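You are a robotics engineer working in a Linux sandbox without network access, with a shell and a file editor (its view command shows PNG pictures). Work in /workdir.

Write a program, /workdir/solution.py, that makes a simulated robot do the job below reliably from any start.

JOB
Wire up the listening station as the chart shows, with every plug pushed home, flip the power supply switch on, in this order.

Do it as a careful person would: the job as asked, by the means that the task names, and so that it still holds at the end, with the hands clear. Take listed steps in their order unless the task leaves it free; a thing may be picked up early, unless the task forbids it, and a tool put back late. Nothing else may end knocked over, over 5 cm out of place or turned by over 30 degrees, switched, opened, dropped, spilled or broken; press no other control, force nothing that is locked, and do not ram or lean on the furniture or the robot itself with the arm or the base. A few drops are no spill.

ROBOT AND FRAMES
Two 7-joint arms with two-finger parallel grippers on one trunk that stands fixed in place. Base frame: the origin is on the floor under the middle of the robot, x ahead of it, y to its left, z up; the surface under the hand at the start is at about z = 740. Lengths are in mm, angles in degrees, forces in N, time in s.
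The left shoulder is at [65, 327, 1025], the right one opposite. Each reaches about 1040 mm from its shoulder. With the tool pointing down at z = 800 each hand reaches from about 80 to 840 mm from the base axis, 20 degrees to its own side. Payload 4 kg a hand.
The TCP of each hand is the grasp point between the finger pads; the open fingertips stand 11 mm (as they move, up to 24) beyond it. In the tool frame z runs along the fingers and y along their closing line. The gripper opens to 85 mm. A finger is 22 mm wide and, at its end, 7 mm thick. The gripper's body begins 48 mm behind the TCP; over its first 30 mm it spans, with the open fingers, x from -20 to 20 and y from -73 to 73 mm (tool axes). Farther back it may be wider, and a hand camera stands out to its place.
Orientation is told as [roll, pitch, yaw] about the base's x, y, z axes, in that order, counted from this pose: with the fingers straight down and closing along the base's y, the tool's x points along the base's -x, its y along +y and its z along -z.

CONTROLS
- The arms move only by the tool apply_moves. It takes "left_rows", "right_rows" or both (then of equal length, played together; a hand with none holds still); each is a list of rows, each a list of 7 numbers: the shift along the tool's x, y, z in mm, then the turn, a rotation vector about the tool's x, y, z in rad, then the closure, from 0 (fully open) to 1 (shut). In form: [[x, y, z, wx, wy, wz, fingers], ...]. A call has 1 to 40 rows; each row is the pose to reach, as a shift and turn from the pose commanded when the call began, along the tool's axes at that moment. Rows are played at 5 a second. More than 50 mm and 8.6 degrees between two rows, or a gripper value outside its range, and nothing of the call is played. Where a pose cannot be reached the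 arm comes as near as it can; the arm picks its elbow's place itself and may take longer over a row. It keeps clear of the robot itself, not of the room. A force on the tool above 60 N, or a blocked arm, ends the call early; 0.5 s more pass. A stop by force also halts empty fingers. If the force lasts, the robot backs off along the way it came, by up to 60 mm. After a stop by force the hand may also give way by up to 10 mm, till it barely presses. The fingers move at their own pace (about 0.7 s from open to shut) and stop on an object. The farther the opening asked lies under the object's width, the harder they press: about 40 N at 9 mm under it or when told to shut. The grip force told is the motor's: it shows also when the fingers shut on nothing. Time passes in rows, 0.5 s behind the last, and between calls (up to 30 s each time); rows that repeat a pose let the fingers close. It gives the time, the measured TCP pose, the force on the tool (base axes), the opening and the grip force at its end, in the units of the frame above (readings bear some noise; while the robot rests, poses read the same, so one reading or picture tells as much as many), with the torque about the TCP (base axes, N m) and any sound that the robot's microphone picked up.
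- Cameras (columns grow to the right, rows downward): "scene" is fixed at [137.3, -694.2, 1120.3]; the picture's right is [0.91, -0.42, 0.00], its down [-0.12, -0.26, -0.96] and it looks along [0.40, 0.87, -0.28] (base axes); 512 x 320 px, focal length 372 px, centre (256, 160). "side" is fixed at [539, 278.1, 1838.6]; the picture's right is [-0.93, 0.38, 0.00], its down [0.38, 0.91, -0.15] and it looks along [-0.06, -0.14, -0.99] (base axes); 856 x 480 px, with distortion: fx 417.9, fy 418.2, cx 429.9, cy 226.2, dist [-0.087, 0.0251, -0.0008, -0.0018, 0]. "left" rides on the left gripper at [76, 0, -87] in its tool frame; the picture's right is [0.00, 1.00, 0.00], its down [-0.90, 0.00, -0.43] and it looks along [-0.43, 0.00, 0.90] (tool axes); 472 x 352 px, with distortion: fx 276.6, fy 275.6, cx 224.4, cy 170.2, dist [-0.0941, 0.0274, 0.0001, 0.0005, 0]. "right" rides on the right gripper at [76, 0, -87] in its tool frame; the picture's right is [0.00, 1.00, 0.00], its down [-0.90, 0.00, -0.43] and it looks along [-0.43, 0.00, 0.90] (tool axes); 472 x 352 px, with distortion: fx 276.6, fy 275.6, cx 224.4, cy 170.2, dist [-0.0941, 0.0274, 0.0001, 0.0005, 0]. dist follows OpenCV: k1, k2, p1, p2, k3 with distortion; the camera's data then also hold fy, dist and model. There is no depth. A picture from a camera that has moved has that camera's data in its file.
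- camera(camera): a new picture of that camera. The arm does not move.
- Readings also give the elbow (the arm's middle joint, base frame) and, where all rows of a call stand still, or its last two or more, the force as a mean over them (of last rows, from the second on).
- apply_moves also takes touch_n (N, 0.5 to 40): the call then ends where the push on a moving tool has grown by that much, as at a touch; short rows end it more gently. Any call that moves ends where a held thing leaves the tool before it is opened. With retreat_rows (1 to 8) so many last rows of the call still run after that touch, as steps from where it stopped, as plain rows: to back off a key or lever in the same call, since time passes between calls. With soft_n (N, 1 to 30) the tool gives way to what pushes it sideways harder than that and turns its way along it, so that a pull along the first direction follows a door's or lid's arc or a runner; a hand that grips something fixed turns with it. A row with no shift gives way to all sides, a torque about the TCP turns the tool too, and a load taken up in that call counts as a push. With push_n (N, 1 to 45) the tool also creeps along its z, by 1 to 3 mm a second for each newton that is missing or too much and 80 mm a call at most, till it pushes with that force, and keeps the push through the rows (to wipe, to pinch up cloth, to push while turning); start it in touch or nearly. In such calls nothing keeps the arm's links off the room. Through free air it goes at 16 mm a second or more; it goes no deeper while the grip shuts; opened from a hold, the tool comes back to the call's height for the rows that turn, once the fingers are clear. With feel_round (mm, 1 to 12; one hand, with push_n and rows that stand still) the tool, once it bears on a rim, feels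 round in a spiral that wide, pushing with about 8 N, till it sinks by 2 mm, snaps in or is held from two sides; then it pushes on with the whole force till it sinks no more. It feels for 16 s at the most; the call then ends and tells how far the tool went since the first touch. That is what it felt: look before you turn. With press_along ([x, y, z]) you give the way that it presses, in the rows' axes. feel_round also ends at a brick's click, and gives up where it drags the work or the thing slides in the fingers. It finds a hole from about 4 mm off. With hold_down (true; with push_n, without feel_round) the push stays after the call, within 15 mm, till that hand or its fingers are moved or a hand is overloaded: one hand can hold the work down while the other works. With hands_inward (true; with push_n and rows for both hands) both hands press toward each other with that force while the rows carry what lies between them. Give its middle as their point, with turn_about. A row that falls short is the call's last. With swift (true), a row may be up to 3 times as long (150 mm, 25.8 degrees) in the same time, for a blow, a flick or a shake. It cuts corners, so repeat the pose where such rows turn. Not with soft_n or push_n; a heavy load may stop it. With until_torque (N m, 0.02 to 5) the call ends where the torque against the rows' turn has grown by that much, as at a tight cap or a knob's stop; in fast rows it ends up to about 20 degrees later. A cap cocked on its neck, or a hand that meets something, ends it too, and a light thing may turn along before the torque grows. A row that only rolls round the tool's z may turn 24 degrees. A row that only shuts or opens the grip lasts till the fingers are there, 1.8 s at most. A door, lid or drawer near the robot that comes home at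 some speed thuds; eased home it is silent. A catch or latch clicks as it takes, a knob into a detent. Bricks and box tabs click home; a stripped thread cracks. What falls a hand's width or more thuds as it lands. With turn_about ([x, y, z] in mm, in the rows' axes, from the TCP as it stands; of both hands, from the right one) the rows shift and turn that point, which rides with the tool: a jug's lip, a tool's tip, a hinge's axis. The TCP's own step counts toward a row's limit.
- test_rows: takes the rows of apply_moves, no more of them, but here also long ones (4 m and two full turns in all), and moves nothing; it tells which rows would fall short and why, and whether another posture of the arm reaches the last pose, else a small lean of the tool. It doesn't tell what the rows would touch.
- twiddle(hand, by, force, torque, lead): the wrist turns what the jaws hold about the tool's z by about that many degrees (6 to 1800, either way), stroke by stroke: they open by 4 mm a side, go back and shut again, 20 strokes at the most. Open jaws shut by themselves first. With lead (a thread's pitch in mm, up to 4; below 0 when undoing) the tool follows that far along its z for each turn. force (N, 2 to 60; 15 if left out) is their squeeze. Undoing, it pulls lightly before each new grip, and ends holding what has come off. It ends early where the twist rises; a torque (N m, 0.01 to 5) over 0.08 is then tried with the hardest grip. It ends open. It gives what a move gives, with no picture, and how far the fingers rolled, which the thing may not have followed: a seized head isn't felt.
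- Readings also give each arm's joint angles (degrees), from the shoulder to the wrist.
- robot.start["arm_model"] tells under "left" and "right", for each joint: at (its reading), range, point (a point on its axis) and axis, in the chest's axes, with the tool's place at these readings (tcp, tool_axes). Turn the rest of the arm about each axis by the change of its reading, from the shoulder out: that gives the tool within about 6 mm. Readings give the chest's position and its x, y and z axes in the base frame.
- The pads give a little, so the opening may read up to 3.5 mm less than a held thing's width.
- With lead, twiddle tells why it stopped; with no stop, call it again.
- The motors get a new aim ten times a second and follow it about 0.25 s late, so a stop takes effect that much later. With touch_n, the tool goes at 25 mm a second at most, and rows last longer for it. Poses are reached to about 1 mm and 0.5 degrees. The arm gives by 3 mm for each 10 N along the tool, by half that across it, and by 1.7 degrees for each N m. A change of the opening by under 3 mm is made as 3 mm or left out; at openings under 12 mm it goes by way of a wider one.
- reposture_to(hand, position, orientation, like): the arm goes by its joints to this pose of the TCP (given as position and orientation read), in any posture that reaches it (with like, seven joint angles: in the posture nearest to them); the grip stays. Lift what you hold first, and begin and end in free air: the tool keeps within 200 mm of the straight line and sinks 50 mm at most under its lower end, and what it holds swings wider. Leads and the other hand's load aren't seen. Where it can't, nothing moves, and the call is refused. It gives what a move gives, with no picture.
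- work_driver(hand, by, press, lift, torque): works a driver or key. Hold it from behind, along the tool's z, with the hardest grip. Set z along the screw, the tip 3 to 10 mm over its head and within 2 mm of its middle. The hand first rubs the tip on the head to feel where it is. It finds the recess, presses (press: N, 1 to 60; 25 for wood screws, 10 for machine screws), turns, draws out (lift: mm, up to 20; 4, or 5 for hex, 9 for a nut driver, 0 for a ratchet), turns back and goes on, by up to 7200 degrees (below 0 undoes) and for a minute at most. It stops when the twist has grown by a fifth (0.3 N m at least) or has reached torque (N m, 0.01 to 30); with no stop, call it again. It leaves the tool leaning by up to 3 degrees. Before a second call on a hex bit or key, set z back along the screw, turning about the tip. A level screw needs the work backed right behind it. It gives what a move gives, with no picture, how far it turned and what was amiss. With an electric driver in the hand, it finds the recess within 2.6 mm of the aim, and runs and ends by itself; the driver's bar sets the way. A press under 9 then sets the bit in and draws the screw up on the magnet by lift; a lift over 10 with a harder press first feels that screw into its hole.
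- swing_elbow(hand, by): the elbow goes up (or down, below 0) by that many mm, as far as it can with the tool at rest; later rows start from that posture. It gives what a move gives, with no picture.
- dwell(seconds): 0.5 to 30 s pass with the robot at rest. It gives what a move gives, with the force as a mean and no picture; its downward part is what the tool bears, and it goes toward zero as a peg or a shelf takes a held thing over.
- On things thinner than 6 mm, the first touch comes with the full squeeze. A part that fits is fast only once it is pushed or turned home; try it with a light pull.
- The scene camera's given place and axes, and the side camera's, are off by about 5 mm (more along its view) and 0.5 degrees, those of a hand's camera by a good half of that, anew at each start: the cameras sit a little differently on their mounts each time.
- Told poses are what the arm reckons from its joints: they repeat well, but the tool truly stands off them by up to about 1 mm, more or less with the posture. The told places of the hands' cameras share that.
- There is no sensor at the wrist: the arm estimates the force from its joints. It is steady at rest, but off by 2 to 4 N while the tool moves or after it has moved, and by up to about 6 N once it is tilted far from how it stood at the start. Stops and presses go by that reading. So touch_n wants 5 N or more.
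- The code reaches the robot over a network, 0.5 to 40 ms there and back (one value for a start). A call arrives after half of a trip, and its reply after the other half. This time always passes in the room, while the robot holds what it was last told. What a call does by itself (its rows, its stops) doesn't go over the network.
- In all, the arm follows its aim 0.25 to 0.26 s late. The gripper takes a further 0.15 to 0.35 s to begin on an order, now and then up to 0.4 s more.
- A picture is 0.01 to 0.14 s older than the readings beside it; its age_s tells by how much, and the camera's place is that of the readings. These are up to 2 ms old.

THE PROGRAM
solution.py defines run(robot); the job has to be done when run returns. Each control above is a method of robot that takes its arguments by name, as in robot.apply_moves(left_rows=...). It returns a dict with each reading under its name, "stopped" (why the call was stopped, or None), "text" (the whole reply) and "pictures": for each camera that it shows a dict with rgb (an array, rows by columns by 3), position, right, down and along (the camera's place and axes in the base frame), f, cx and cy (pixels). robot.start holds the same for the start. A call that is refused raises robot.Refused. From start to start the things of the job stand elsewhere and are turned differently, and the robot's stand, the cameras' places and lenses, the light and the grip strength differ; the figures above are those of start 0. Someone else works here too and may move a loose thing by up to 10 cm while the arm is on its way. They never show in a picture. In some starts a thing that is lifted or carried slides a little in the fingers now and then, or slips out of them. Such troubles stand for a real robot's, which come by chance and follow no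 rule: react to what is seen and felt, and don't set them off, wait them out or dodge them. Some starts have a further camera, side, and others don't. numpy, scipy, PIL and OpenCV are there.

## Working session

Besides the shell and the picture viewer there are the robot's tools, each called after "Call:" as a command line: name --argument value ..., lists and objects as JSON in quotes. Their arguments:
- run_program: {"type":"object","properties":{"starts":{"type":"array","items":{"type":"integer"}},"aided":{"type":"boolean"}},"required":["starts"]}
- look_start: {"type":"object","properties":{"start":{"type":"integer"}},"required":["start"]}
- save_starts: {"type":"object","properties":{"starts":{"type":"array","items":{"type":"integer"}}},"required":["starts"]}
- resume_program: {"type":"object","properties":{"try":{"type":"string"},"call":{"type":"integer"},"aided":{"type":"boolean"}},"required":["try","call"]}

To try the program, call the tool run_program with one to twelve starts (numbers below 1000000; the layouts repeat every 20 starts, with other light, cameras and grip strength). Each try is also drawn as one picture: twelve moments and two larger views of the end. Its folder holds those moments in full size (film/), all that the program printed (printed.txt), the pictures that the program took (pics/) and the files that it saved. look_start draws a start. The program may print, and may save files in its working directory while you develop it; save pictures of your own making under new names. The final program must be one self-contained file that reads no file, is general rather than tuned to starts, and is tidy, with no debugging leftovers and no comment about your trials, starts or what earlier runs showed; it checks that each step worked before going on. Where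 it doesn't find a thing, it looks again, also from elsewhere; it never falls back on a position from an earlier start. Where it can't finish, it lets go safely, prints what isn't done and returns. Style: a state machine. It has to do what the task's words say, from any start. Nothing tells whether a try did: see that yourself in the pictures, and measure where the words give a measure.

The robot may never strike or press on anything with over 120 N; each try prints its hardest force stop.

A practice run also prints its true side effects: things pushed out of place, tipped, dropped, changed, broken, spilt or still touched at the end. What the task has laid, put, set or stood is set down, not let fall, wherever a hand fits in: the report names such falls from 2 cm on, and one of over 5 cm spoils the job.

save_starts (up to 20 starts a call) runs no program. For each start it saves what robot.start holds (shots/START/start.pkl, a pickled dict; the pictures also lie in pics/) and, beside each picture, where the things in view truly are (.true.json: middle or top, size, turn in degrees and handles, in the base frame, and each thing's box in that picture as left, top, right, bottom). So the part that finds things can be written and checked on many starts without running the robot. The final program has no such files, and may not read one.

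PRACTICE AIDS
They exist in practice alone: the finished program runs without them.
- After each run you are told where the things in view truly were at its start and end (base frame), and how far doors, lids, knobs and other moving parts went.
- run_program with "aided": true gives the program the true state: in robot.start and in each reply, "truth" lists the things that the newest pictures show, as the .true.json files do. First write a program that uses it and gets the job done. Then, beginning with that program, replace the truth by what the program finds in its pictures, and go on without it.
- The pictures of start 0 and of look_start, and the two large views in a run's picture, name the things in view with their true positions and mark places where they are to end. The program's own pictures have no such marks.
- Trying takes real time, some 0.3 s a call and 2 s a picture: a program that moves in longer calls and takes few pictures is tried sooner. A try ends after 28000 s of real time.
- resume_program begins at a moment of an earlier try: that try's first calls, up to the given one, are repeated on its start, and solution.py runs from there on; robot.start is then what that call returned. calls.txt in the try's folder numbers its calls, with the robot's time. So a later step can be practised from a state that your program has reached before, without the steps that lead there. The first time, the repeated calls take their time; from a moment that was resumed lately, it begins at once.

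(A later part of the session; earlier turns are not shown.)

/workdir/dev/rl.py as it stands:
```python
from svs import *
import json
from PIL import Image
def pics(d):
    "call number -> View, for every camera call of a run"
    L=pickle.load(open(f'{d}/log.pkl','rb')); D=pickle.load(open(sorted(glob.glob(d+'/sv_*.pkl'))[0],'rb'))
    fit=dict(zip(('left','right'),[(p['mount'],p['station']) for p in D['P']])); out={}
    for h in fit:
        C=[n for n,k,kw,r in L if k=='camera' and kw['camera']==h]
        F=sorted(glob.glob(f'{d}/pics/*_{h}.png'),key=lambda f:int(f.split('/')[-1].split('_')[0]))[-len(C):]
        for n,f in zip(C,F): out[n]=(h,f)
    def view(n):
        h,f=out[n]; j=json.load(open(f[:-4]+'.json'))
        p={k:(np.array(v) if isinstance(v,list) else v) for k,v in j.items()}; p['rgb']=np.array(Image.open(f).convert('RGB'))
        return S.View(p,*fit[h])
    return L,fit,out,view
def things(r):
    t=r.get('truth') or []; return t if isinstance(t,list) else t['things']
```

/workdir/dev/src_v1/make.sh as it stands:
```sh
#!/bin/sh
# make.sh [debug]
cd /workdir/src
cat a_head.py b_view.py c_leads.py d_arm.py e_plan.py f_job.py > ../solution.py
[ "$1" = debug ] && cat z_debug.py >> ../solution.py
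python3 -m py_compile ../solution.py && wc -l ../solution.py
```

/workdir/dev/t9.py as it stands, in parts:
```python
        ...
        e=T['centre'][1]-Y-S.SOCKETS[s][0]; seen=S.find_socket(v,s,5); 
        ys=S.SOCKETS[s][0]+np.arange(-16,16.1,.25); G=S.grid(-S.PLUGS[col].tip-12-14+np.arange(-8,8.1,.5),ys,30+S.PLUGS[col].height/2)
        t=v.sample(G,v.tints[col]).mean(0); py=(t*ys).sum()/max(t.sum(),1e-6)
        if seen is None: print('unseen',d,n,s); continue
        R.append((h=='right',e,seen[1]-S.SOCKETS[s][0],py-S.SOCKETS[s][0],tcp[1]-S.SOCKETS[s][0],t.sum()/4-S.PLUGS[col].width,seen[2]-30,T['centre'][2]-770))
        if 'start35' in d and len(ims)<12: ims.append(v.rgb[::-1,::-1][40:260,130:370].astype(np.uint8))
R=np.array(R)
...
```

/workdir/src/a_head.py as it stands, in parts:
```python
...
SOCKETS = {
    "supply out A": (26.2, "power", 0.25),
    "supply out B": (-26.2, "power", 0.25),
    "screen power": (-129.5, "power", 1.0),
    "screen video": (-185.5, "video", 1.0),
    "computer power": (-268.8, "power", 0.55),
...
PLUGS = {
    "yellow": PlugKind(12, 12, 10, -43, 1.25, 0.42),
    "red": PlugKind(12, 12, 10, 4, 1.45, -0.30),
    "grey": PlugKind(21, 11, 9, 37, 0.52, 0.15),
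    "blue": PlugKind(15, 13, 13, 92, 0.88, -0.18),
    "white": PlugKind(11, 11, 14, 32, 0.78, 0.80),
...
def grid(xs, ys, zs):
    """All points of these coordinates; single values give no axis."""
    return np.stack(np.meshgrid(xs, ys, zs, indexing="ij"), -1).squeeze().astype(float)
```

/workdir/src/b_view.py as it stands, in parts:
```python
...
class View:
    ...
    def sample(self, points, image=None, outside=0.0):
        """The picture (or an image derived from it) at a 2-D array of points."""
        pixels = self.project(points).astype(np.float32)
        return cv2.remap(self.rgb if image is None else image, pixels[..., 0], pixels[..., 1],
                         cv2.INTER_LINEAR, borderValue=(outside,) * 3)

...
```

View /workdir/dev/m.png

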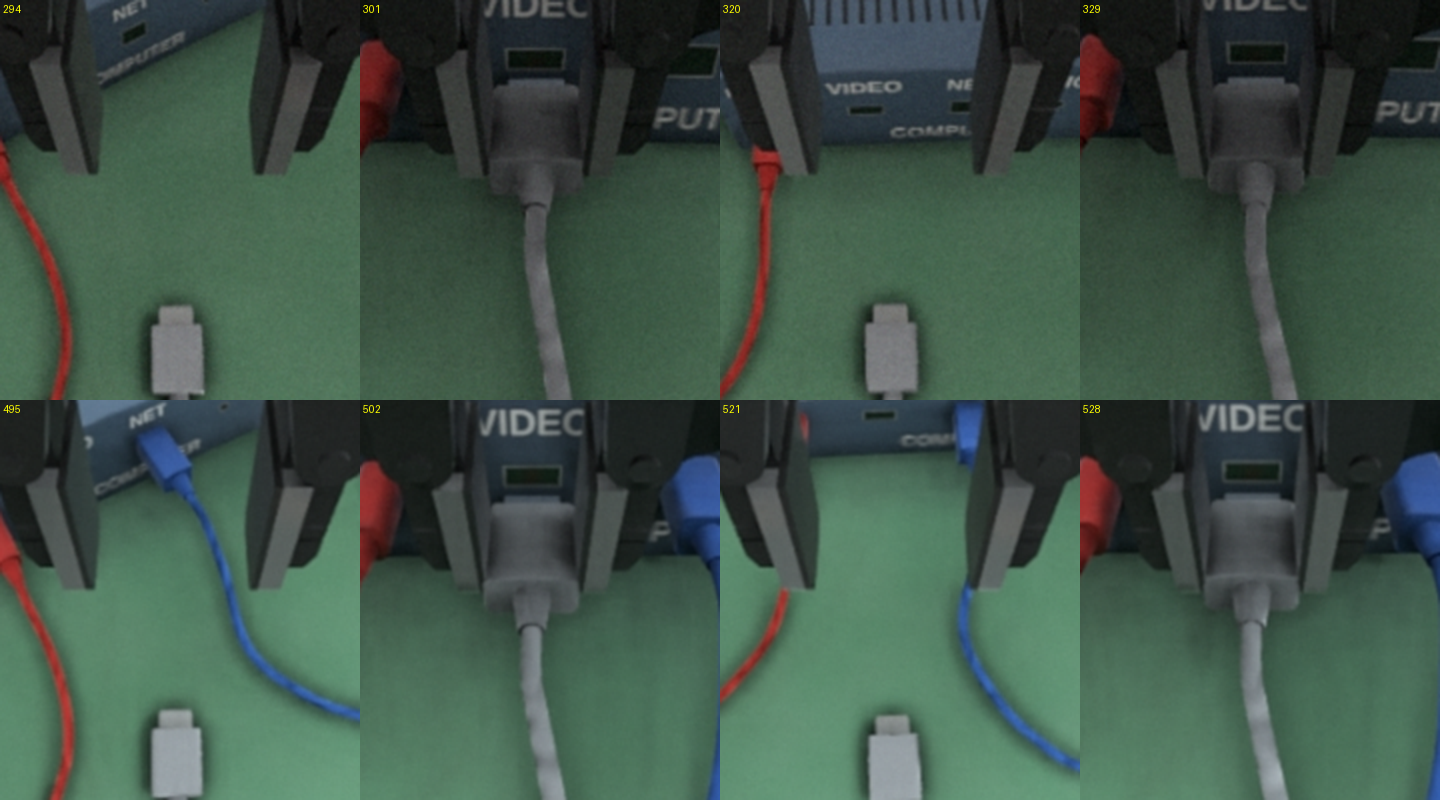

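```bash
cd /workdir; python3 - <<'EOF'
s=open('dev/t9.py').read()
a=s.index("        ys=S.SOCKETS"); b=s.index("        if seen is None")
s=s[:a]+'''        ys=S.SOCKETS[s][0]+np.arange(-24,24.01,.25); G=S.grid(-S.PLUGS[col].tip-12-14+np.arange(-12,10.1,.5),ys,30+S.PLUGS[col].height/2)
        im=np.log(v.sample(G)+10); edges=np.abs(S.ndimage.gaussian_filter1d(im.mean(0),2,axis=0,order=1)).sum(1)
        w=S.PLUGS[col].width/2+5; edges=edges*(np.abs(ys-S.SOCKETS[s][0])<w+3)
        c=np.convolve(edges,edges); m0=len(ys)-1; k0=m0-32+c[m0-32:m0+33].argmax(); py=ys[0]+k0*.125; t=np.zeros(1)
'''+s[b:]
s=s.replace("        if 'start35' in d","        Q.setdefault((d[-7:],h[0]),[]).append(round(py-tcp[1],1))\n        if 'start35' in d").replace("R=[];","Q={};R=[];")+"\nfor k,v in Q.items(): print(k,[float(x) for x in v])\n"
open('dev/t9.py','w').write(s)
EOF
python3 dev/t9.py
```

```text
unseen runs/014_start21 407 computer power
0 29 e 0.55/0.56 e+dy-tcp 0.20/0.61 e+rel -0.08/0.91 e-tcp 0.50/0.42 plug-tcp 0.28/0.73 width -15.1/4.3 z 0.24/0.62 seenz -0.11/0.19
1 34 e 0.01/0.47 e+dy-tcp 0.44/0.57 e+rel -0.27/0.74 e-tcp 0.07/0.49 plug-tcp 0.72/0.61 width -14.3/3.5 z -0.03/0.57 seenz -0.05/0.25
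('start12', 'l') [-1.7, 0.2, 1.8, 0.5, 0.9, 0.8]
('start12', 'r') [0.4, 0.4, 0.4, 0.2]
('start15', 'l') [-0.1, 1.6, 1.9]
('start15', 'r') [0.8, 1.9, -0.5, 0.1, 1.9, 1.5, -0.9]
('_start5', 'l') [0.1, -0.1, 0.3, 0.2, 0.1, 0.1]
('_start5', 'r') [0.3, 0.1, 0.3, 0.3]
('start21', 'l') [-0.5, -0.5, -0.0, -0.2]
('start21', 'r') [0.6, 0.8, 1.0, 1.1, 1.2, 0.9]
('start26', 'l') [0.4, 0.9, 0.2, 0.1]
('start26', 'r') [0.9, 2.1, 0.6, 0.7, 0.1, 0.5]
('start27', 'l') [-0.6, 1.2]
('start35', 'l') [0.2, 0.3, -0.3, 0.2]
('start35', 'r') [1.0, 0.9, 1.1, 0.9, 0.9, 0.8, 1.0]
```

```bash
cd /workdir; ls; ls src dev runs; wc -l src/*.py; cat src/make.sh
```

```text
__pycache__
dev
pics
runs
shots
solution.py
src
start0
dev:
ba.py
base.py
cam.py
edge.py
kin.py
m.png
m_right_a.png
m_scene_a.png
m_scene_b.png
m_side_a.png
mont.py
naive.py
old_solution.py
orth.py
pm.py
rl.py
src_v1
svs.py
t1.py
t10.py
t2.py
t3.py
t4.py
t5.py
t6.py
t7.py
t8.py
t9.py
tplan.py
tsurvey.py
x_switch.py

runs:
002_start0
003_start0
004_start0
005_start8
006_start0
006_start2
006_start9
007_start15
008_start1
008_start4
008_start6
009_start10
009_start11
009_start12
009_start13
009_start14
009_start15
009_start17
009_start18
009_start3
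009_start5
009_start7
009_start8
010_start0
011_start0
012_start12
012_start15
012_start5
013_start5
014_start21
014_start26
014_start27
014_start35

src:
a_head.py
b_view.py
c_leads.py
d_arm.py
e_plan.py
f_job.py
make.sh
z_collect.py
z_debug.py
  124 src/a_head.py
  186 src/b_view.py
  227 src/c_leads.py
  137 src/d_arm.py
  162 src/e_plan.py
  448 src/f_job.py
   29 src/z_collect.py
   71 src/z_debug.py
 1384 total
#!/bin/sh
# make.sh [debug [sv.pkl [extra.py]]]
cd /workdir/src
cat a_head.py b_view.py c_leads.py d_arm.py e_plan.py f_job.py > ../solution.py
if [ "$1" = debug ]; then
  echo "_RESUME=None" >> ../solution.py
  [ -n "$2" ] && python3 -c "
import pickle,sys
D=pickle.load(open('/workdir/'+sys.argv[1],'rb'))
print('_RESUME=',repr(dict(fits=[(p['mount'].tolist(),p['station'].tolist()) for p in D['P']],used=D['used'],home=D.get('home',D['used']),n=D['call']-2)))" "$2" >> ../solution.py
  cat z_debug.py >> ../solution.py
  [ -n "$3" ] && cat "/workdir/$3" >> ../solution.py
fi
python3 -m py_compile ../solution.py && wc -l ../solution.py
```

```bash
cd /workdir; cat src/a_head.py src/b_view.py
```

```text
"""Wire up the listening station as its chart shows, then switch the power supply on.

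Everything is worked out in the station's frame: the origin lies on the table under the
middle of the supply's front, x runs into the devices, y to the left and z up. Lengths are
in mm, angles in degrees. A pose is [x, y, z, roll, pitch, yaw].

Leads that are lifted out from under each other interlock. So a lead is only plugged in
once its loop will cover no loose lead; leads that are in the way are first put aside.
A lead travels in hops, one plug at a time, so that its other plug is never dragged.
"""
import heapq
import itertools
from collections import Counter
from dataclasses import dataclass, field
from functools import cached_property, lru_cache

import cv2
import numpy as np
from scipy import ndimage, sparse
from scipy.optimize import least_squares
from scipy.sparse.csgraph import dijkstra
from scipy.spatial.transform import Rotation

# ---------------------------------------------------------------------------- the station

TABLE_HEIGHT = 740.0
TABLE_FRONT, TABLE_LEFT, TABLE_RIGHT = -275.0, 258.0, -930.0
SOCKET_HEIGHT = 30.0
SWITCH = np.array([42.0, 0.0, 64.0])

# Front parts of the devices: y from, y to, height, colour as a ratio to the table's green.
DEVICES = {
    "supply": (-59, 59, 62, (0.72, 0.51, 0.68)),
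    "screen": (-222, -94, 56, (2.13, 1.48, 1.83)),
    "computer": (-458, -245, 57, (1.06, 0.89, 1.35)),
    "receiver": (-592, -483, 61, (1.00, 0.76, 0.73)),
    "speaker": (-705, -622, 120, (1.06, 0.59, 0.64)),
}
MONITOR = (35, -232, -84, 175)   # its front, y from, y to, height

# Sockets: y, kind of hole, brightness of the panel round it.
SOCKETS = {
    "supply out A": (26.2, "power", 0.25),
    "supply out B": (-26.2, "power", 0.25),
    "screen power": (-129.5, "power", 1.0),
    "screen video": (-185.5, "video", 1.0),
    "computer power": (-268.8, "power", 0.55),
    "computer video": (-311.0, "video", 0.55),
    "computer net": (-355.0, "net", 0.55),
    "computer mic": (-396.6, "jack", 0.55),
    "computer sound": (-436.3, "jack", 0.55),
    "receiver net": (-514.4, "net", 0.55),
    "receiver phones": (-562.4, "jack", 0.55),
    "speaker in": (-664.6, "jack", 0.25),
}
# Holes: half width, half height, round or not.
HOLES = {"power": (3.2, 3.2, True), "jack": (2.2, 2.2, True),
         "video": (7.5, 2.75, False), "net": (6.5, 4.6, False)}

# The chart: each lead's left and right socket.
CHART = {
    "yellow": ("supply out A", "screen power"),
    "red": ("supply out B", "computer power"),
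    "grey": ("screen video", "computer video"),
    "blue": ("computer net", "receiver net"),
    "white": ("computer sound", "speaker in"),
}


@dataclass(frozen=True)
class PlugKind:
    width: float
    height: float
    tip: float        # length of the part that enters the socket
    hue: float        # direction of its tint against the table
    tint: float       # strength of that tint
    light: float      # how much lighter than the table it is, for each unit of tint


PLUGS = {
    "yellow": PlugKind(12, 12, 10, -43, 1.25, 0.42),
    "red": PlugKind(12, 12, 10, 4, 1.45, -0.30),
    "grey": PlugKind(21, 11, 9, 37, 0.52, 0.15),
    "blue": PlugKind(15, 13, 13, 92, 0.88, -0.18),
    "white": PlugKind(11, 11, 14, 32, 0.78, 0.80),
}
BODY, BOOT = 28.0, 10.0   # lengths of a plug's body and of the sleeve behind it

# ------------------------------------------------------------------------------ the robot

TOOL_DOWN = np.diag([-1.0, 1.0, -1.0])
WORK_POSTURE = [-61, 30, -90, 97, -150, -83, -36]   # elbow out, wrist free to turn both ways
FULL_OPENING = 85.0
FINGERTIP = 24.0          # beyond the TCP, with the fingers nearly shut
WRIST = 310.0             # behind the TCP
STRETCH = (250.0, 718.0)  # how near and how far the wrist can be from the shoulder
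YAW_LIMIT = 112.0


def rotation(angles):
    return Rotation.from_euler("xyz", angles, degrees=True).as_matrix()


def tool_axes(pose):
    return rotation(pose[3:]) @ TOOL_DOWN


def heading(yaw):
    return np.array([np.cos(np.radians(yaw)), np.sin(np.radians(yaw))])


def wrap(angle):
    return (angle + 180.0) % 360.0 - 180.0


def shifted(pose, x=0.0, y=0.0, z=0.0):
    return np.asarray(pose, float) + [x, y, z, 0, 0, 0]


def grid(xs, ys, zs):
    """All points of these coordinates; single values give no axis."""
    return np.stack(np.meshgrid(xs, ys, zs, indexing="ij"), -1).squeeze().astype(float)


# --------------------------------------------------------------------------------- seeing

class View:
    """A hand camera's picture, with the camera's place in the station's frame."""

    def __init__(self, picture, mount, station):
        self.picture = picture
        u, _, v = np.linalg.svd([picture["right"], picture["down"], picture["along"]])
        axes = u @ v
        turn = rotation([0, 0, station[3]])
        self.position = (picture["position"] + mount[:3] @ axes - station[:3]) @ turn
        self.axes = Rotation.from_rotvec(np.radians(mount[3:])).as_matrix() @ axes @ turn

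    @cached_property
    def rgb(self):
        return self.picture["rgb"].astype(np.float32)

    def project(self, points):
        picture = self.picture
        local = (np.asarray(points, float) - self.position) @ self.axes.T
        depth = np.maximum(local[..., 2], 1.0)
        x, y = (np.clip(local[..., i] / depth, -1.5, 1.5) for i in (0, 1))
        k1, k2, p1, p2, k3 = picture.get("dist", np.zeros(5))
        r2 = x * x + y * y
        gain = 1 + r2 * (k1 + r2 * (k2 + r2 * k3))
        u = x * gain + 2 * p1 * x * y + p2 * (r2 + 2 * x * x)
        v = y * gain + 2 * p2 * x * y + p1 * (r2 + 2 * y * y)
        return np.stack([picture["f"] * u + picture["cx"],
                         picture.get("fy", picture["f"]) * v + picture["cy"]], -1)

    def shows(self, point, margin=12):
        u, v = self.project(point)
        rows, columns = self.rgb.shape[:2]
        return margin < u < columns - margin and margin < v < rows - margin

    def sample(self, points, image=None, outside=0.0):
        """The picture (or an image derived from it) at a 2-D array of points."""
        pixels = self.project(points).astype(np.float32)
        return cv2.remap(self.rgb if image is None else image, pixels[..., 0], pixels[..., 1],
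                         cv2.INTER_LINEAR, borderValue=(outside,) * 3)

    @cached_property
    def ratio(self):
        """The picture divided by the table's colour, which cancels light and colour cast."""
        rgb = cv2.blur(self.rgb, (3, 3)) + 4
        chroma = np.log(rgb[..., ::2] / rgb[..., 1:2])
        green = (chroma.max(-1) < -0.08) & (chroma.sum(-1) < -0.35) & (rgb[..., 1] > 50)
        if green.sum() < 500:
            return np.zeros_like(self.rgb)
        green &= np.abs(chroma - np.median(chroma[green], 0)).max(-1) < 0.07
        weight = cv2.erode(green.astype(np.float32), np.ones((3, 3)))[..., None]
        table = np.concatenate([self.rgb * weight, weight], -1)
        small = cv2.GaussianBlur(cv2.resize(table, None, fx=0.125, fy=0.125,
                                            interpolation=cv2.INTER_AREA), (0, 0), 3)
        small += 0.01 * np.append(np.median(self.rgb[green], 0), 1).astype(np.float32)
        return self.rgb / cv2.resize(small[..., :3] / small[..., 3:], self.rgb.shape[1::-1])

    @cached_property
    def tints(self):
        """Images from 0 to 1: how far each pixel shows each lead's colour, and the table's."""
        a, light, b = np.moveaxis(against_table(cv2.GaussianBlur(self.ratio, (0, 0), 0.5)), -1, 0)
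        strength, hue = np.hypot(a, b), np.degrees(np.arctan2(b, a))
        near = np.ones((3, 3))
        white = np.clip((cv2.dilate(light, near) / (cv2.dilate(strength, near) + 0.01) - 0.42)
                        / 0.16, 0, 1)
        tints = {colour: np.minimum(strength / kind.tint, 1)
                 * np.exp(-(wrap(hue - kind.hue) / 21) ** 4) for colour, kind in PLUGS.items()}
        tints["white"] *= white
        tints["grey"] *= 1 - white
        blends = strength / np.interp(hue, [-43, 4, 32], [1.25, 1.45, 0.7]).astype(np.float32)
        tints["table"] = 1 - np.minimum(np.maximum(sum(tints.values()), blends), 1)
        return tints


def against_table(ratio):
    """Red tint, lightness and blue tint. The tints are zero on the table, even in shadow."""
    return ratio - np.stack([ratio[..., 1], np.ones_like(ratio[..., 1]), ratio[..., 1]], -1)


def station_patches():
    """Points on the devices' tops and on the table before them, with their colours."""
    patches = [(grid([-22, -13, -4], np.arange(-720, 80, 16), 0), (1, 1, 1))]
    for low, high, top, colour in DEVICES.values():
        patches.append((grid([4, 13, 22], np.linspace(low + 4, high - 4, 12), top), colour))
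        patches.append((grid(0, np.linspace(low + 4, high - 4, 12), [4, 10]), None))
    patches.append((SWITCH + grid([-8, -3, 3, 8], [-5, -2, 2, 5], 0), (2.15, 0.78, 0.95)))
    return patches


def find_station(pictures):
    """The station's rough place [x, y, z, yaw] by its colours, and how well they match."""
    views = [View(picture, np.zeros(6), np.zeros(4)) for picture in pictures]
    logs = [np.log(cv2.blur(view.ratio, (3, 3)) + 0.02) for view in views]
    layers = []
    for points, colour in station_patches():
        images = []
        for log in logs:
            gap = log - np.log(np.add(colour or (1, 1, 1), 0.02)).astype(np.float32)
            light = gap.mean(-1)
            like = np.exp(-((gap - light[..., None]) ** 2).sum(-1) / 0.025 - light ** 2 / 0.25)
            images.append(like if colour else 1 - like)
        layers.append((points.reshape(-1, 3), images))

    def best(xs, ys, yaws):
        origins = grid(xs, ys, TABLE_HEIGHT).reshape(-1, 1, 3)
        results = []
        for yaw in yaws:
            score = 0
            for points, images in layers:
                placed = origins + points @ rotation([0, 0, yaw]).T
                score = score + np.max([view.sample(placed, image)
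                                        for view, image in zip(views, images)], 0).sum(1)
            results.append((score.max(), *origins[score.argmax(), 0], yaw))
        return max(results)

    _, x, y, _, yaw = best(np.arange(380, 860, 12), np.arange(-50, 700, 15), range(-12, 13, 3))
    near = np.arange(-18, 19, 2)
    score, *station = best(x + near, y + near, yaw + np.arange(-3, 3.1, 0.5))
    return np.array(station), score / sum(len(points) for points, _ in layers)


def socket_place(name):
    return np.array([0.0, SOCKETS[name][0], SOCKET_HEIGHT])


def find_socket(view, name, radius):
    """Where the picture shows that socket, within a radius of its place; else None."""
    pitch = 0.25
    _, kind, panel = SOCKETS[name]
    half_width, half_height, is_round = HOLES[kind]
    place = socket_place(name)
    if not view.shows(place) or np.linalg.norm(place - view.position) > 300:
        return None

    def patch(margin):
        spans = (int((half + margin) / pitch) for half in (half_width, half_height))
        return grid(0, *(np.arange(-n, n + 1) * pitch for n in spans))

    y, z = np.abs(patch(3))[..., 1], np.abs(patch(3))[..., 2]
    edge = np.hypot(y, z) - half_width if is_round else np.maximum(y - half_width, z - half_height)
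    model = np.select([edge < 0, edge < 0.8], [0.15, 0.8], panel).astype(np.float32)
    match = cv2.matchTemplate(view.sample(place + patch(3 + radius)).mean(-1),
                              cv2.GaussianBlur(model, (0, 0), 0.45 / pitch), cv2.TM_CCOEFF_NORMED)
    peak = np.array(np.unravel_index(match.argmax(), match.shape))
    last = np.array(match.shape) - 1
    if match.max() < 0.72 or (peak == 0).any() or (peak == last).any():
        return None
    return place + np.append(0, (peak - last / 2) * pitch)


def calibrate(pictures, station):
    """Fit the station's place and the cameras' mounts to the sockets in each hand's pictures.

    Gives a mount and a place of the station for each hand; the places may differ a little,
    which takes up the arms' own errors. Gives None if too few sockets were seen.
    """
    def unpack(guess):
        return [(own[:6], guess[:4] + np.append(own[6:], 0)) for own in guess[4:].reshape(2, 9)]

    def errors(guess):
        hands = unpack(guess)
        return np.concatenate([View(picture, *hands[hand]).project(places) - pixels
                               for hand, picture, places, pixels in sightings]).ravel()

    def misfit(guess):
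        doubt = np.tile(np.repeat([3.0, 0.3, 0.7], 3), 2)
        return np.concatenate([errors(guess) / 0.5, guess[4:] / doubt,
                               [(guess[2] - TABLE_HEIGHT) / 3]])

    fit = np.concatenate([station, np.zeros(18)])
    for radius in (14, 6, 3):
        sightings = []
        for hand, placement in enumerate(unpack(fit)):
            for picture in pictures[hand]:
                view = View(picture, *placement)
                found = {name: find_socket(view, name, radius) for name in SOCKETS}
                names = [name for name in found if found[name] is not None]
                if names:
                    sightings.append((hand, picture, [socket_place(name) for name in names],
                                      view.project([found[name] for name in names])))
        if min(sum(seen[0] == hand for seen in sightings) for hand in (0, 1)) < 4:
            return None
        fit = least_squares(misfit, fit, loss="soft_l1").x
    return unpack(fit) if np.median(np.abs(errors(fit))) < 0.7 else None
```

```bash
cd /workdir; cat src/c_leads.py
```

```text
@dataclass
class Plug:
    """A plug by the middle of its body and the way its tip points."""
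    colour: str
    place: np.ndarray
    yaw: float
    score: float = 0.0
    socket: str = None

    @property
    def y(self):
        return self.place[1]

    def point(self, along, across=0.0):
        return (self.place + np.multiply.outer(along, heading(self.yaw))
                + np.multiply.outer(across, heading(self.yaw + 90)))


def seated_plug(colour, socket):
    return Plug(colour, np.array([-BODY / 2, SOCKETS[socket][0]]), 0.0, socket=socket)


def at_height(points, z):
    return np.concatenate([points, np.full(np.shape(points)[:-1] + (1,), float(z))], -1)


def plug_patch(pitch, margin):
    """Coordinates along and across a plug that cover it and its surroundings."""
    reach = int(margin / pitch)
    return np.meshgrid(*(np.arange(-int(size / pitch) - reach, int(size / pitch) + reach + 1) * pitch
                         for size in (36, 17)), indexing="ij")


@lru_cache
def plug_model(colour, pitch):
    """Weights that are positive on a plug seen from above and negative round it."""
    kind = PLUGS[colour]
    along, across = plug_patch(pitch, 0)
    across = np.abs(across)
    body = (np.abs(along) <= BODY / 2) & (across <= kind.width / 2)
    tail = (along < 0) & (across <= np.where(along > -BODY / 2 - BOOT, 3.3, 1.5))
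    tip = (along > BODY / 2) & (along <= BODY / 2 + kind.tip + 1) & (across <= kind.width / 3)
    inside = body | tail | (tip & (colour == "grey"))
    band = (ndimage.distance_transform_edt(~(body | tail | tip)) * pitch <= 5.5) & (along > -28)
    band |= (along > 0) & (across <= 4)
    band &= ~(body | tail | tip)
    return (inside / inside.sum() - band / band.sum()).astype(np.float32) / 2


def fit_plug(view, colour, place, yaws, margin, pitch):
    """The best match of that plug on the table near a place, with one of these yaws."""
    evidence = view.tints[colour] - view.tints["table"]
    along, across = plug_patch(pitch, margin)
    best = None
    for yaw in yaws:
        guess = Plug(colour, place, yaw)
        points = at_height(guess.point(along, across), 7.5)
        match = cv2.matchTemplate(view.sample(points, evidence), plug_model(colour, pitch),
                                  cv2.TM_CCORR)
        match = cv2.GaussianBlur(match, (0, 0), 0.6 / pitch)
        if best is None or match.max() > best.score:
            peak = np.unravel_index(match.argmax(), match.shape)
            offset = (peak - (np.array(match.shape) - 1) / 2) * pitch
            best = Plug(colour, guess.point(*offset), wrap(yaw), float(match.max()))
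    return best


class Survey:
    """The leads as they lie, from one picture of each hand; used sockets may hold a plug.

    plugs holds each lead's plugs, the left one first, and cables the course of each lead
    that isn't plugged in at both ends.
    """

    XS = np.arange(TABLE_FRONT - 20, -7, 2.0)
    YS = np.arange(TABLE_RIGHT, TABLE_LEFT + 4, 2.0)

    def __init__(self, views, used):
        self.views = views
        self.seam = (views[0].position[1] + views[1].position[1]) / 2
        self.maps = {name: self.mosaic(name) for name in PLUGS}
        self.maps["lead"] = np.minimum(sum(self.maps.values()), 1)
        self.plugs, self.cables = {}, {}
        for colour, sockets in CHART.items():
            seated = [seated_plug(colour, socket) for socket in sockets if socket in used]
            self.plugs[colour] = [plug for plug in seated if self.shows_seated(plug)]
            if len(self.plugs[colour]) < 2:
                self.follow_lead(colour)
        self.crossings = [crossing for pair in itertools.permutations(self.cables, 2)
                          for crossing in self.hidden_places(*pair)]

    def view_of(self, place):
        return self.views[0 if place[1] > self.seam else 1]

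    def mosaic(self, name):
        points = grid(self.XS, self.YS, 3)
        left, right = (view.sample(points, view.tints[name]) for view in self.views)
        return np.maximum(left * (self.YS > self.seam - 10), right * (self.YS < self.seam + 10))

    def cell(self, points):
        index = np.rint((np.asarray(points) - [self.XS[0], self.YS[0]]) / 2).astype(int)
        return (np.clip(index[..., 0], 0, len(self.XS) - 1),
                np.clip(index[..., 1], 0, len(self.YS) - 1))

    def apparent(self, plug, along=0.0):
        """Where on the map a point of a plug shows; a seated one stands above the table."""
        point = plug.point(along)
        if plug.socket is None:
            return point
        eye = self.view_of(point).position
        return eye[:2] + (point - eye[:2]) * (eye[2] - 3) / (eye[2] - SOCKET_HEIGHT)

    def shows_seated(self, plug):
        view = self.view_of(plug.place)
        body = plug.point(*np.meshgrid(np.arange(-12, 3), np.arange(-3, 4)))
        return view.sample(at_height(body, SOCKET_HEIGHT + 3), view.tints[plug.colour]).mean() > 0.45

    def find_loose(self, colour):
        """All that might be a loose plug of that colour, the likeliest first."""
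        thick = cv2.blur(self.maps[colour], (5, 5))
        thick[(self.XS < TABLE_FRONT + 4) | (self.XS > -18)] = 0
        fits = []
        while len(fits) < 8 and thick.max() > 0.35:
            i, j = np.unravel_index(thick.argmax(), thick.shape)
            thick[max(i - 8, 0):i + 9, max(j - 8, 0):j + 9] = 0
            place = np.array([self.XS[i], self.YS[j]])
            view = self.view_of(place)
            plug = fit_plug(view, colour, place, range(0, 360, 15), 14, 1.5)
            fits.append(fit_plug(view, colour, plug.place, plug.yaw + np.arange(-9, 10, 3), 3, 1.0))
        found = []
        for plug in sorted(fits, key=lambda plug: -plug.score):
            taken = [self.apparent(other, along) for other in self.plugs[colour] + found
                     for along in (-30, -15, 0)]
            if plug.score > 0.3 and all(np.linalg.norm(plug.place - spot) > 15 for spot in taken):
                found.append(plug)
        return found

    def follow_lead(self, colour):
        """Settle on a lead's two plugs. Of doubtful ones, take that farthest along the cable."""
        ends = self.plugs[colour] + self.find_loose(colour)
        if len(ends) < 2:
            return

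        def merit(option):
            plug, cells = option[0], self.cell(option[1])
            explained = (self.maps[colour][cells] > 0.35).sum()
            return plug.score + (10 if plug.score > 0.55 else min(0.003 * explained, 0.5))

        first = ends[0]
        second, cable = max(zip(ends[1:], self.trace(first, ends[1:])), key=merit)
        is_left = first.socket == CHART[colour][0] if first.socket else first.y > second.y
        order = 1 if is_left else -1
        self.plugs[colour], self.cables[colour] = [first, second][::order], cable[::order]

    def trace(self, start, ends):
        """For each end, the cheapest way there along the lead's colour, as points 2 mm apart."""
        own = self.maps[start.colour]
        cost = 1 / (np.minimum(own / 0.7, 1) ** 2 + 0.04 * self.maps["lead"] + 0.015)
        cost[self.XS < TABLE_FRONT + 2] = 3
        nodes = np.arange(cost.size).reshape(cost.shape)
        links = [(nodes[1:], nodes[:-1], 1), (nodes[:, 1:], nodes[:, :-1], 1),
                 (nodes[1:, 1:], nodes[:-1, :-1], 1.41), (nodes[1:, :-1], nodes[:-1, 1:], 1.41)]
        tails, heads = (np.concatenate([link[k].ravel() for link in links]) for k in (0, 1))
        lengths = np.concatenate([np.full(link[0].size, link[2]) for link in links])
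        graph = sparse.csr_matrix((lengths * (cost.flat[tails] + cost.flat[heads]), (tails, heads)),
                                  shape=(cost.size, cost.size))
        first, *lasts = (nodes[self.cell(self.apparent(plug, -BODY / 2))] for plug in [start, *ends])
        before = dijkstra(graph, directed=False, indices=first, return_predecessors=True)[1]
        body = np.linspace(BODY / 2, -BODY / 2, 14)
        for end, last in zip(ends, lasts):
            way = [last]
            while way[-1] != first:
                way.append(before[way[-1]])
            i, j = np.unravel_index(way[::-1], cost.shape)
            points = np.vstack([start.point(body), np.stack([self.XS[i], self.YS[j]], -1),
                                end.point(body[::-1])])
            yield ndimage.gaussian_filter1d(points, 2, axis=0, mode="nearest")

    def hidden_places(self, under, over):
        """Crossings (over, under, place) at which one lead's colour gives way to the other's."""
        cable = self.cables[under]
        gaps = np.linalg.norm(cable[:, None] - self.cables[over], axis=-1).min(1)
        stretches, count = ndimage.label((gaps < 9) & (cable[:, 0] > TABLE_FRONT + 4))
        colours = np.array([np.multiply(kind.tint, [heading(kind.hue)[0], 0.4 * kind.light,
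                                                    heading(kind.hue)[1]])
                            for kind in (PLUGS[under], PLUGS[over])])
        way = np.gradient(cable, axis=0)
        normal = way[:, ::-1] * [1, -1] / (np.linalg.norm(way, axis=1, keepdims=True) + 1e-6)
        crossings = []
        for label in range(1, count + 1):
            here = stretches == label
            points = cable[here, None] + normal[here, None] * np.linspace(-2, 2, 5)[:, None]
            view = self.view_of(points[0, 0])
            seen = against_table(view.sample(at_height(points, 5), view.ratio)) * [1, 0.4, 1]
            own, other = np.moveaxis(seen @ np.linalg.pinv(colours), -1, 0)
            share = own.max(1) / (own.max(1) + np.maximum(other.max(1), 0.3))
            if share.min() < 0.38:
                crossings.append((over, under, cable[here][share.argmin()]))
        return crossings

    def span(self, colour):
        """The stretch of y that a lead takes up."""
        ys = [plug.y + side for plug in self.plugs[colour] for side in (-22, 22)]
        ys += list(self.cables[colour][:, 1])
        return round(min(ys)), round(max(ys))

    def clearance(self, moving):
        """A map of the distance to the nearest thing, leaving out the plug that is to move."""
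        taken = self.maps["lead"] > 0.3
        along, across = np.meshgrid(np.arange(-45, 32), np.arange(-17, 18))
        taken[self.cell(moving.point(along, across))] = False
        for plug in itertools.chain(*self.plugs.values()):
            if plug.socket and plug is not moving:
                taken[self.cell(plug.point(np.arange(-75, 14)))] = True
        taken[self.XS < TABLE_FRONT] = taken[:, self.YS > TABLE_LEFT] = taken[:, 0] = True
        return 2 * ndimage.distance_transform_edt(~taken)


def is_crowded(view, plug):
    """Whether something lies where the fingers come down beside a plug."""
    edge = PLUGS[plug.colour].width / 2
    sides = np.arange(edge + 5, edge + 16)
    along, across = np.meshgrid(np.arange(-14, 11), np.concatenate([sides, -sides]))
    table = view.sample(at_height(plug.point(along, across), 3), view.tints["table"])
    return (table < 0.5).sum() > 10
```

```bash
cd /workdir; cat src/d_arm.py src/e_plan.py
```

```text
# --------------------------------------------------------------------------------- moving

def hits_device(pose):
    """Whether the gripper or its camera would come too near a device at this pose."""
    outline = np.vstack([grid([-11, 11], [-26, 26], FINGERTIP).reshape(-1, 3),
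                         grid([-15, 15], [-50, 50], -20).reshape(-1, 3),
                         grid([-20, 20], [-66, 0, 66], -48).reshape(-1, 3),
                         grid([-38, 38, 100], [-45, 45], -90).reshape(-1, 3)])
    x, y, z = (pose[:3] + outline @ tool_axes(pose).T).T
    boxes = [(0, low, high, top) for low, high, top, _ in DEVICES.values()] + [MONITOR]
    return any(((x > front - 2) & (y > low - 15) & (y < high + 15) & (z < top + 8)).any()
               for front, low, high, top in boxes)


class Arm:
    """One arm with its hand camera. Each keeps its own fit of the station's place."""

    def __init__(self, rig, name):
        self.rig, self.name = rig, name
        self.side = 1 if name == "left" else -1
        self.mount = np.zeros(6)
        self.station = np.zeros(4)
        self.opening_asked = FULL_OPENING

    def reading(self, key):
        return self.rig.reply[f"{self.name}_{key}"]

    def from_base(self, pose):
        position = (np.asarray(pose[:3]) - self.station[:3]) @ rotation([0, 0, self.station[3]])
        return np.concatenate([position, np.subtract(pose[3:], [0, 0, self.station[3]])])

    @property
    def pose(self):
        return self.from_base([*self.reading("position"), *self.reading("orientation")])

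    @property
    def force(self):
        force = self.rig.reply.get(f"{self.name}_mean force", self.reading("wrist_force"))
        return force @ rotation([0, 0, self.station[3]])

    @property
    def is_flipped(self):
        """Whether the wrist has turned over, which leaves it little room to turn."""
        return self.reading("joint angles")[5] * WORK_POSTURE[5] < 0

    def rows(self, poses):
        """These poses as rows, counted from where the tool stands."""
        start = self.pose
        axes = tool_axes(start)
        return [[*((pose[:3] - start[:3]) @ axes).tolist(),
                 *Rotation.from_matrix(axes.T @ tool_axes(pose)).as_rotvec().tolist(),
                 1 - self.opening_asked / FULL_OPENING] for pose in poses]

    def stretch(self, pose):
        """How far the wrist is from the shoulder with the tool at this pose."""
        wrist = pose[:3] - WRIST * tool_axes(pose)[:, 2]
        return np.linalg.norm(wrist - self.from_base([60, 330 * self.side, 1025, 0, 0, 0])[:3])

    def parking_pose(self):
        return self.from_base([400, 480 * self.side, 1080, 0, 0, 0])

    def reaches(self, pose):
        return STRETCH[0] < self.stretch(pose) < STRETCH[1] and not hits_device(pose)

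    def can_follow(self, *path):
        reply = self.rig.call("test_rows", **{f"{self.name}_rows": self.rows(np.array(path))})
        return "fall short" not in reply["text"]

    def move(self, *path, **options):
        return self.rig.move({self: path}, **options)

    def nudge(self, x=0.0, y=0.0, z=0.0, **options):
        """Shift the commanded pose, whether or not the tool is free to follow."""
        return self.move(shifted(self.pose, x, y, z), **options)

    def place(self, pose, tolerance=0.6):
        """Go to a pose nearby and take out what the move leaves of its way."""
        for _ in range(3):
            if np.abs(pose - self.pose).max() < tolerance or not self.move(pose, step=10, settle=1):
                break

    def take_posture(self, x, y):
        """Get into the working posture at that place. Tells whether that could be done."""
        try:
            self.rig.reply = self.rig.call("reposture_to", hand=self.name, like=WORK_POSTURE,
                                           position=[x, y * self.side, 1080], orientation=[0, 0, 0])
        except self.rig.robot.Refused:
            return False
        return not self.is_flipped

    def grip(self, opening):
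        self.opening_asked = opening
        self.nudge(settle=1)
        return self.reading("opening")

    def picture(self):
        return self.rig.call("camera", camera=self.name)["pictures"][self.name]

    def look(self):
        return View(self.picture(), self.mount, self.station)


class Rig:
    """The robot with its two arms and its latest readings."""

    def __init__(self, robot):
        self.robot, self.reply = robot, robot.start
        self.arms = [Arm(self, "left"), Arm(self, "right")]
        self.sounds = ""

    def call(self, control, **arguments):
        reply = getattr(self.robot, control)(**arguments)
        self.sounds += f" {reply.get('heard', '')}"
        return reply

    def heard(self, sound):
        """Whether that sound has come since it was last asked for."""
        came, self.sounds = sound in self.sounds, self.sounds.replace(sound, "").strip()
        return came

    def move(self, paths, step=45.0, settle=0, **options):
        """Take the arms through their poses, in step. Tells whether nothing stopped them."""
        corners = np.array([[arm.pose, *path] for arm, path in paths.items()], float)
        poses = []
        for start, end in zip(corners.swapaxes(0, 1), corners.swapaxes(0, 1)[1:]):
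            shift, turn = (np.linalg.norm(part, axis=1).max() for part in np.hsplit(end - start, 2))
            poses += list(np.linspace(start, end, int(max(shift / step, turn / 7.5)) + 2)[1:])
        poses = np.array(poses + poses[-1:] * settle)
        for first in range(0, len(poses), 40):
            rows = {f"{arm.name}_rows": arm.rows(poses[first:first + 40, k])
                    for k, arm in enumerate(paths)}
            self.reply = self.call("apply_moves", **rows, **options)
            if self.reply["stopped"]:
                return False
        return True


# ------------------------------------------------------------------------------- planning

PLUG_GAP = (65.0, 300.0)   # least and most y between a lead's plugs while it travels
SLOT = 62                  # half the width of a lead that has been put aside
LAG = 60                   # how far its loop stays behind on the way there
NEAR_ENOUGH = 25.0         # a plug this near to its place aside stays where it is


def next_hop(ys, goals, pending):
    """Which of the pending plugs (0 is the left one) hops next, and to what y."""
    low, high = PLUG_GAP
    reach = [min(max(goals[0], ys[1] + low), ys[1] + high),
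             min(max(goals[1], ys[0] - high), ys[0] - low)]
    k = max(pending, key=lambda k: (abs(reach[k] - goals[k]) < 15, abs(reach[k] - ys[k])))
    return k, goals[k] if abs(reach[k] - goals[k]) < 15 else reach[k]


@lru_cache(maxsize=None)
def count_hops(ys, goals, tolerance):
    ys, count = list(ys), 0
    pending = [k for k in (0, 1) if abs(ys[k] - goals[k]) >= tolerance]
    while pending and count < 12:
        k, ys[k] = next_hop(ys, goals, pending)
        pending = [other for other in pending if other != k or ys[k] != goals[k]]
        count += 1
    return count


def socket_ys(colour):
    return tuple(SOCKETS[socket][0] for socket in CHART[colour])


def slot_ys(slot):
    return slot + 36, slot - 36


def slot_span(slot, ys):
    """The stretch of y that a lead will take up in a slot, coming from these ys."""
    lag = min(max(sum(ys) // 2 - slot, -LAG), LAG)
    return slot - SLOT + min(lag, 0), slot + SLOT + max(lag, 0)


def overlap(first, second):
    return min(first[1], second[1]) - max(first[0], second[0])


def plan_moves(leads, covers):
    """The cheapest series of (colour, slot) that wires everything; no slot means plugging in.

    leads gives each loose lead as (its plugs' ys, its span, how often it was put aside),
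    covers the pairs (upper, lower) of leads that lie on each other.
    """
    def moves(state, covers):
        for colour, (ys, span, asides) in state:
            others = tuple(entry for entry in state if entry[0] != colour)
            spans = [lead[1] for _, lead in others]
            buried = 14 * any(lower == colour for _, lower in covers)
            left = frozenset(pair for pair in covers if colour not in pair)

            def cost(goals, tolerance, zone):
                way = (min(span[0], zone[0]) + 40, max(span[1], zone[1]) - 40)
                return (buried + count_hops(ys, goals, tolerance)
                        + sum(0.5 for other in spans if overlap(way, other) > 0)
                        + sum(min(overlap(zone, other) / 2, 20) for other in spans
                              if overlap(zone, other) > 0))

            goals = socket_ys(colour)
            yield cost(goals, 0, (goals[1] - 15, goals[0] + 15)), (colour, None), others, left
            if asides >= 2:
                continue
            ends = [TABLE_RIGHT + 15 + SLOT, TABLE_LEFT - 5 - SLOT]
            beside = [y for low, high in spans for room in (SLOT + 5, SLOT + LAG + 5)
                      for y in (low - room, high + room)]
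            for slot in {10 * round(y / 10) for y in ends + beside if ends[0] <= y <= ends[1]}:
                zone = slot_span(slot, ys)
                if all(overlap(zone, other) <= 0 for other in spans) \
                        and count_hops(ys, slot_ys(slot), NEAR_ENOUGH):
                    placed = tuple(sorted(others + ((colour, (slot_ys(slot), zone, asides + 1)),)))
                    yield cost(slot_ys(slot), NEAR_ENOUGH, zone), (colour, slot), placed, left

    def still_needed(state):
        blocked = sum(any(overlap(socket_ys(colour)[::-1], lead[1]) > -15
                          for other, lead in state if other != colour) for colour, _ in state)
        return blocked + sum(count_hops(lead[0], socket_ys(colour), 0) for colour, lead in state)

    beam, best = [(0, 0, (), tuple(sorted(leads.items())), frozenset(covers))], (np.inf, ())
    while beam:
        reached = {}
        for _, spent, steps, state, lying in beam:
            for price, step, after, left in moves(state, lying):
                if not after:
                    best = min(best, (spent + price, steps + (step,)), key=lambda plan: plan[0])
                elif spent + price < reached.get((after, left), (np.inf,))[0]:
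                    reached[after, left] = (spent + price, steps + (step,))
        ranked = [(spent + still_needed(key[0]), spent, steps, *key)
                  for key, (spent, steps) in reached.items()]
        beam = heapq.nsmallest(200, (entry for entry in ranked if entry[0] < best[0] + 2),
                               key=lambda entry: entry[0])
    return best[1]


def find_clasp(survey):
    """For two leads hooked round each other: the plug to lift across, and the other cable.

    That plug's cable first runs over the other lead and then under it. Once it lies on the
    far side of that first crossing, the other lead is simply on top.
    """
    options = []
    for colour, other in itertools.permutations(survey.cables, 2):
        cable = survey.cables[colour]
        order = sorted((int(np.linalg.norm(cable - place, axis=1).argmin()), over == colour)
                       for over, under, place in survey.crossings
                       if {over, under} == {colour, other})
        if len(order) < 2:
            continue
        for plug, end, (first, second) in zip(survey.plugs[colour], (0, len(cable)),
                                              (order[:2], order[:-3:-1])):
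            if first[1] and not second[1] and not plug.socket:
                options.append((abs(first[0] - end), plug, survey.cables[other]))
    return min(options, key=lambda option: option[0])[1:] if options else None


def hold_pose(plug, tilt, turn=0.0, gap=1.5, along=-2.0):
    """The tool's pose when it holds that plug with its fingertips a gap above its underside."""
    under = SOCKET_HEIGHT - PLUGS[plug.colour].height / 2 if plug.socket else 0.0
    pose = np.array([*plug.point(along), under + gap + 11 * abs(np.sin(np.radians(tilt))),
                     0, tilt, plug.yaw + turn])
    return shifted(pose, *(-FINGERTIP * tool_axes(pose)[:, 2]))


def viewing_pose(arm, place, yaw):
    """A pose that the arm reaches and from which its camera looks down on that place."""
    for pitch in (5, -5, -15, -25):
        sin, cos = np.sin(np.radians(pitch)), np.cos(np.radians(pitch))
        ahead = (150 + 76 * sin + 87 * cos) * np.tan(np.radians(13 - pitch)) - 76 * cos + 87 * sin
        pose = np.array([*(place - ahead * heading(yaw)), 150, 0, pitch, yaw])
        if arm.reaches(pose):
            break
    return pose


def free_spots(survey, plug, wish, yaws, allowed=None):
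    """Places to set a plug down, the best first: near the wish, clear of everything else."""
    clearance = survey.clearance(plug)
    spots = grid(np.arange(-220, -55, 8), wish[1] + np.arange(-400, 401, 8), yaws).reshape(-1, 3)
    side = PLUGS[plug.colour].width / 2 + 12
    along, across = np.array([(s, 0) for s in range(-40, 30, 8)]
                             + [(s, t) for s in (-13, -2, 9) for t in (-side, side)]).T
    ahead, left = heading(spots[:, 2]).T[:, None], heading(spots[:, 2] + 90).T[:, None]
    outline = spots[:, None, :2] + along[:, None] * ahead + across[:, None] * left
    room = clearance[survey.cell(outline)].min(1)
    cost = (np.abs(spots[:, 1] - wish[1]) + 0.5 * np.abs(spots[:, 0] - wish[0])
            + 0.6 * np.abs(spots[:, 2]) + 2 * np.maximum(20 - room, 0) + 25 * np.maximum(9 - room, 0))
    if allowed:
        cost += 400 * ~allowed(spots[:, :2])
    for other in survey.plugs[plug.colour]:
        if other is not plug:
            apart = np.linalg.norm(outline[:, 2] - other.point(-BODY / 2 - BOOT), axis=1)
            cost += 6 * np.maximum(apart - PLUG_GAP[1] - 25, 0)
    return [Plug(plug.colour, spots[k, :2], spots[k, 2]) for k in np.argsort(cost)[:1500]]
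```

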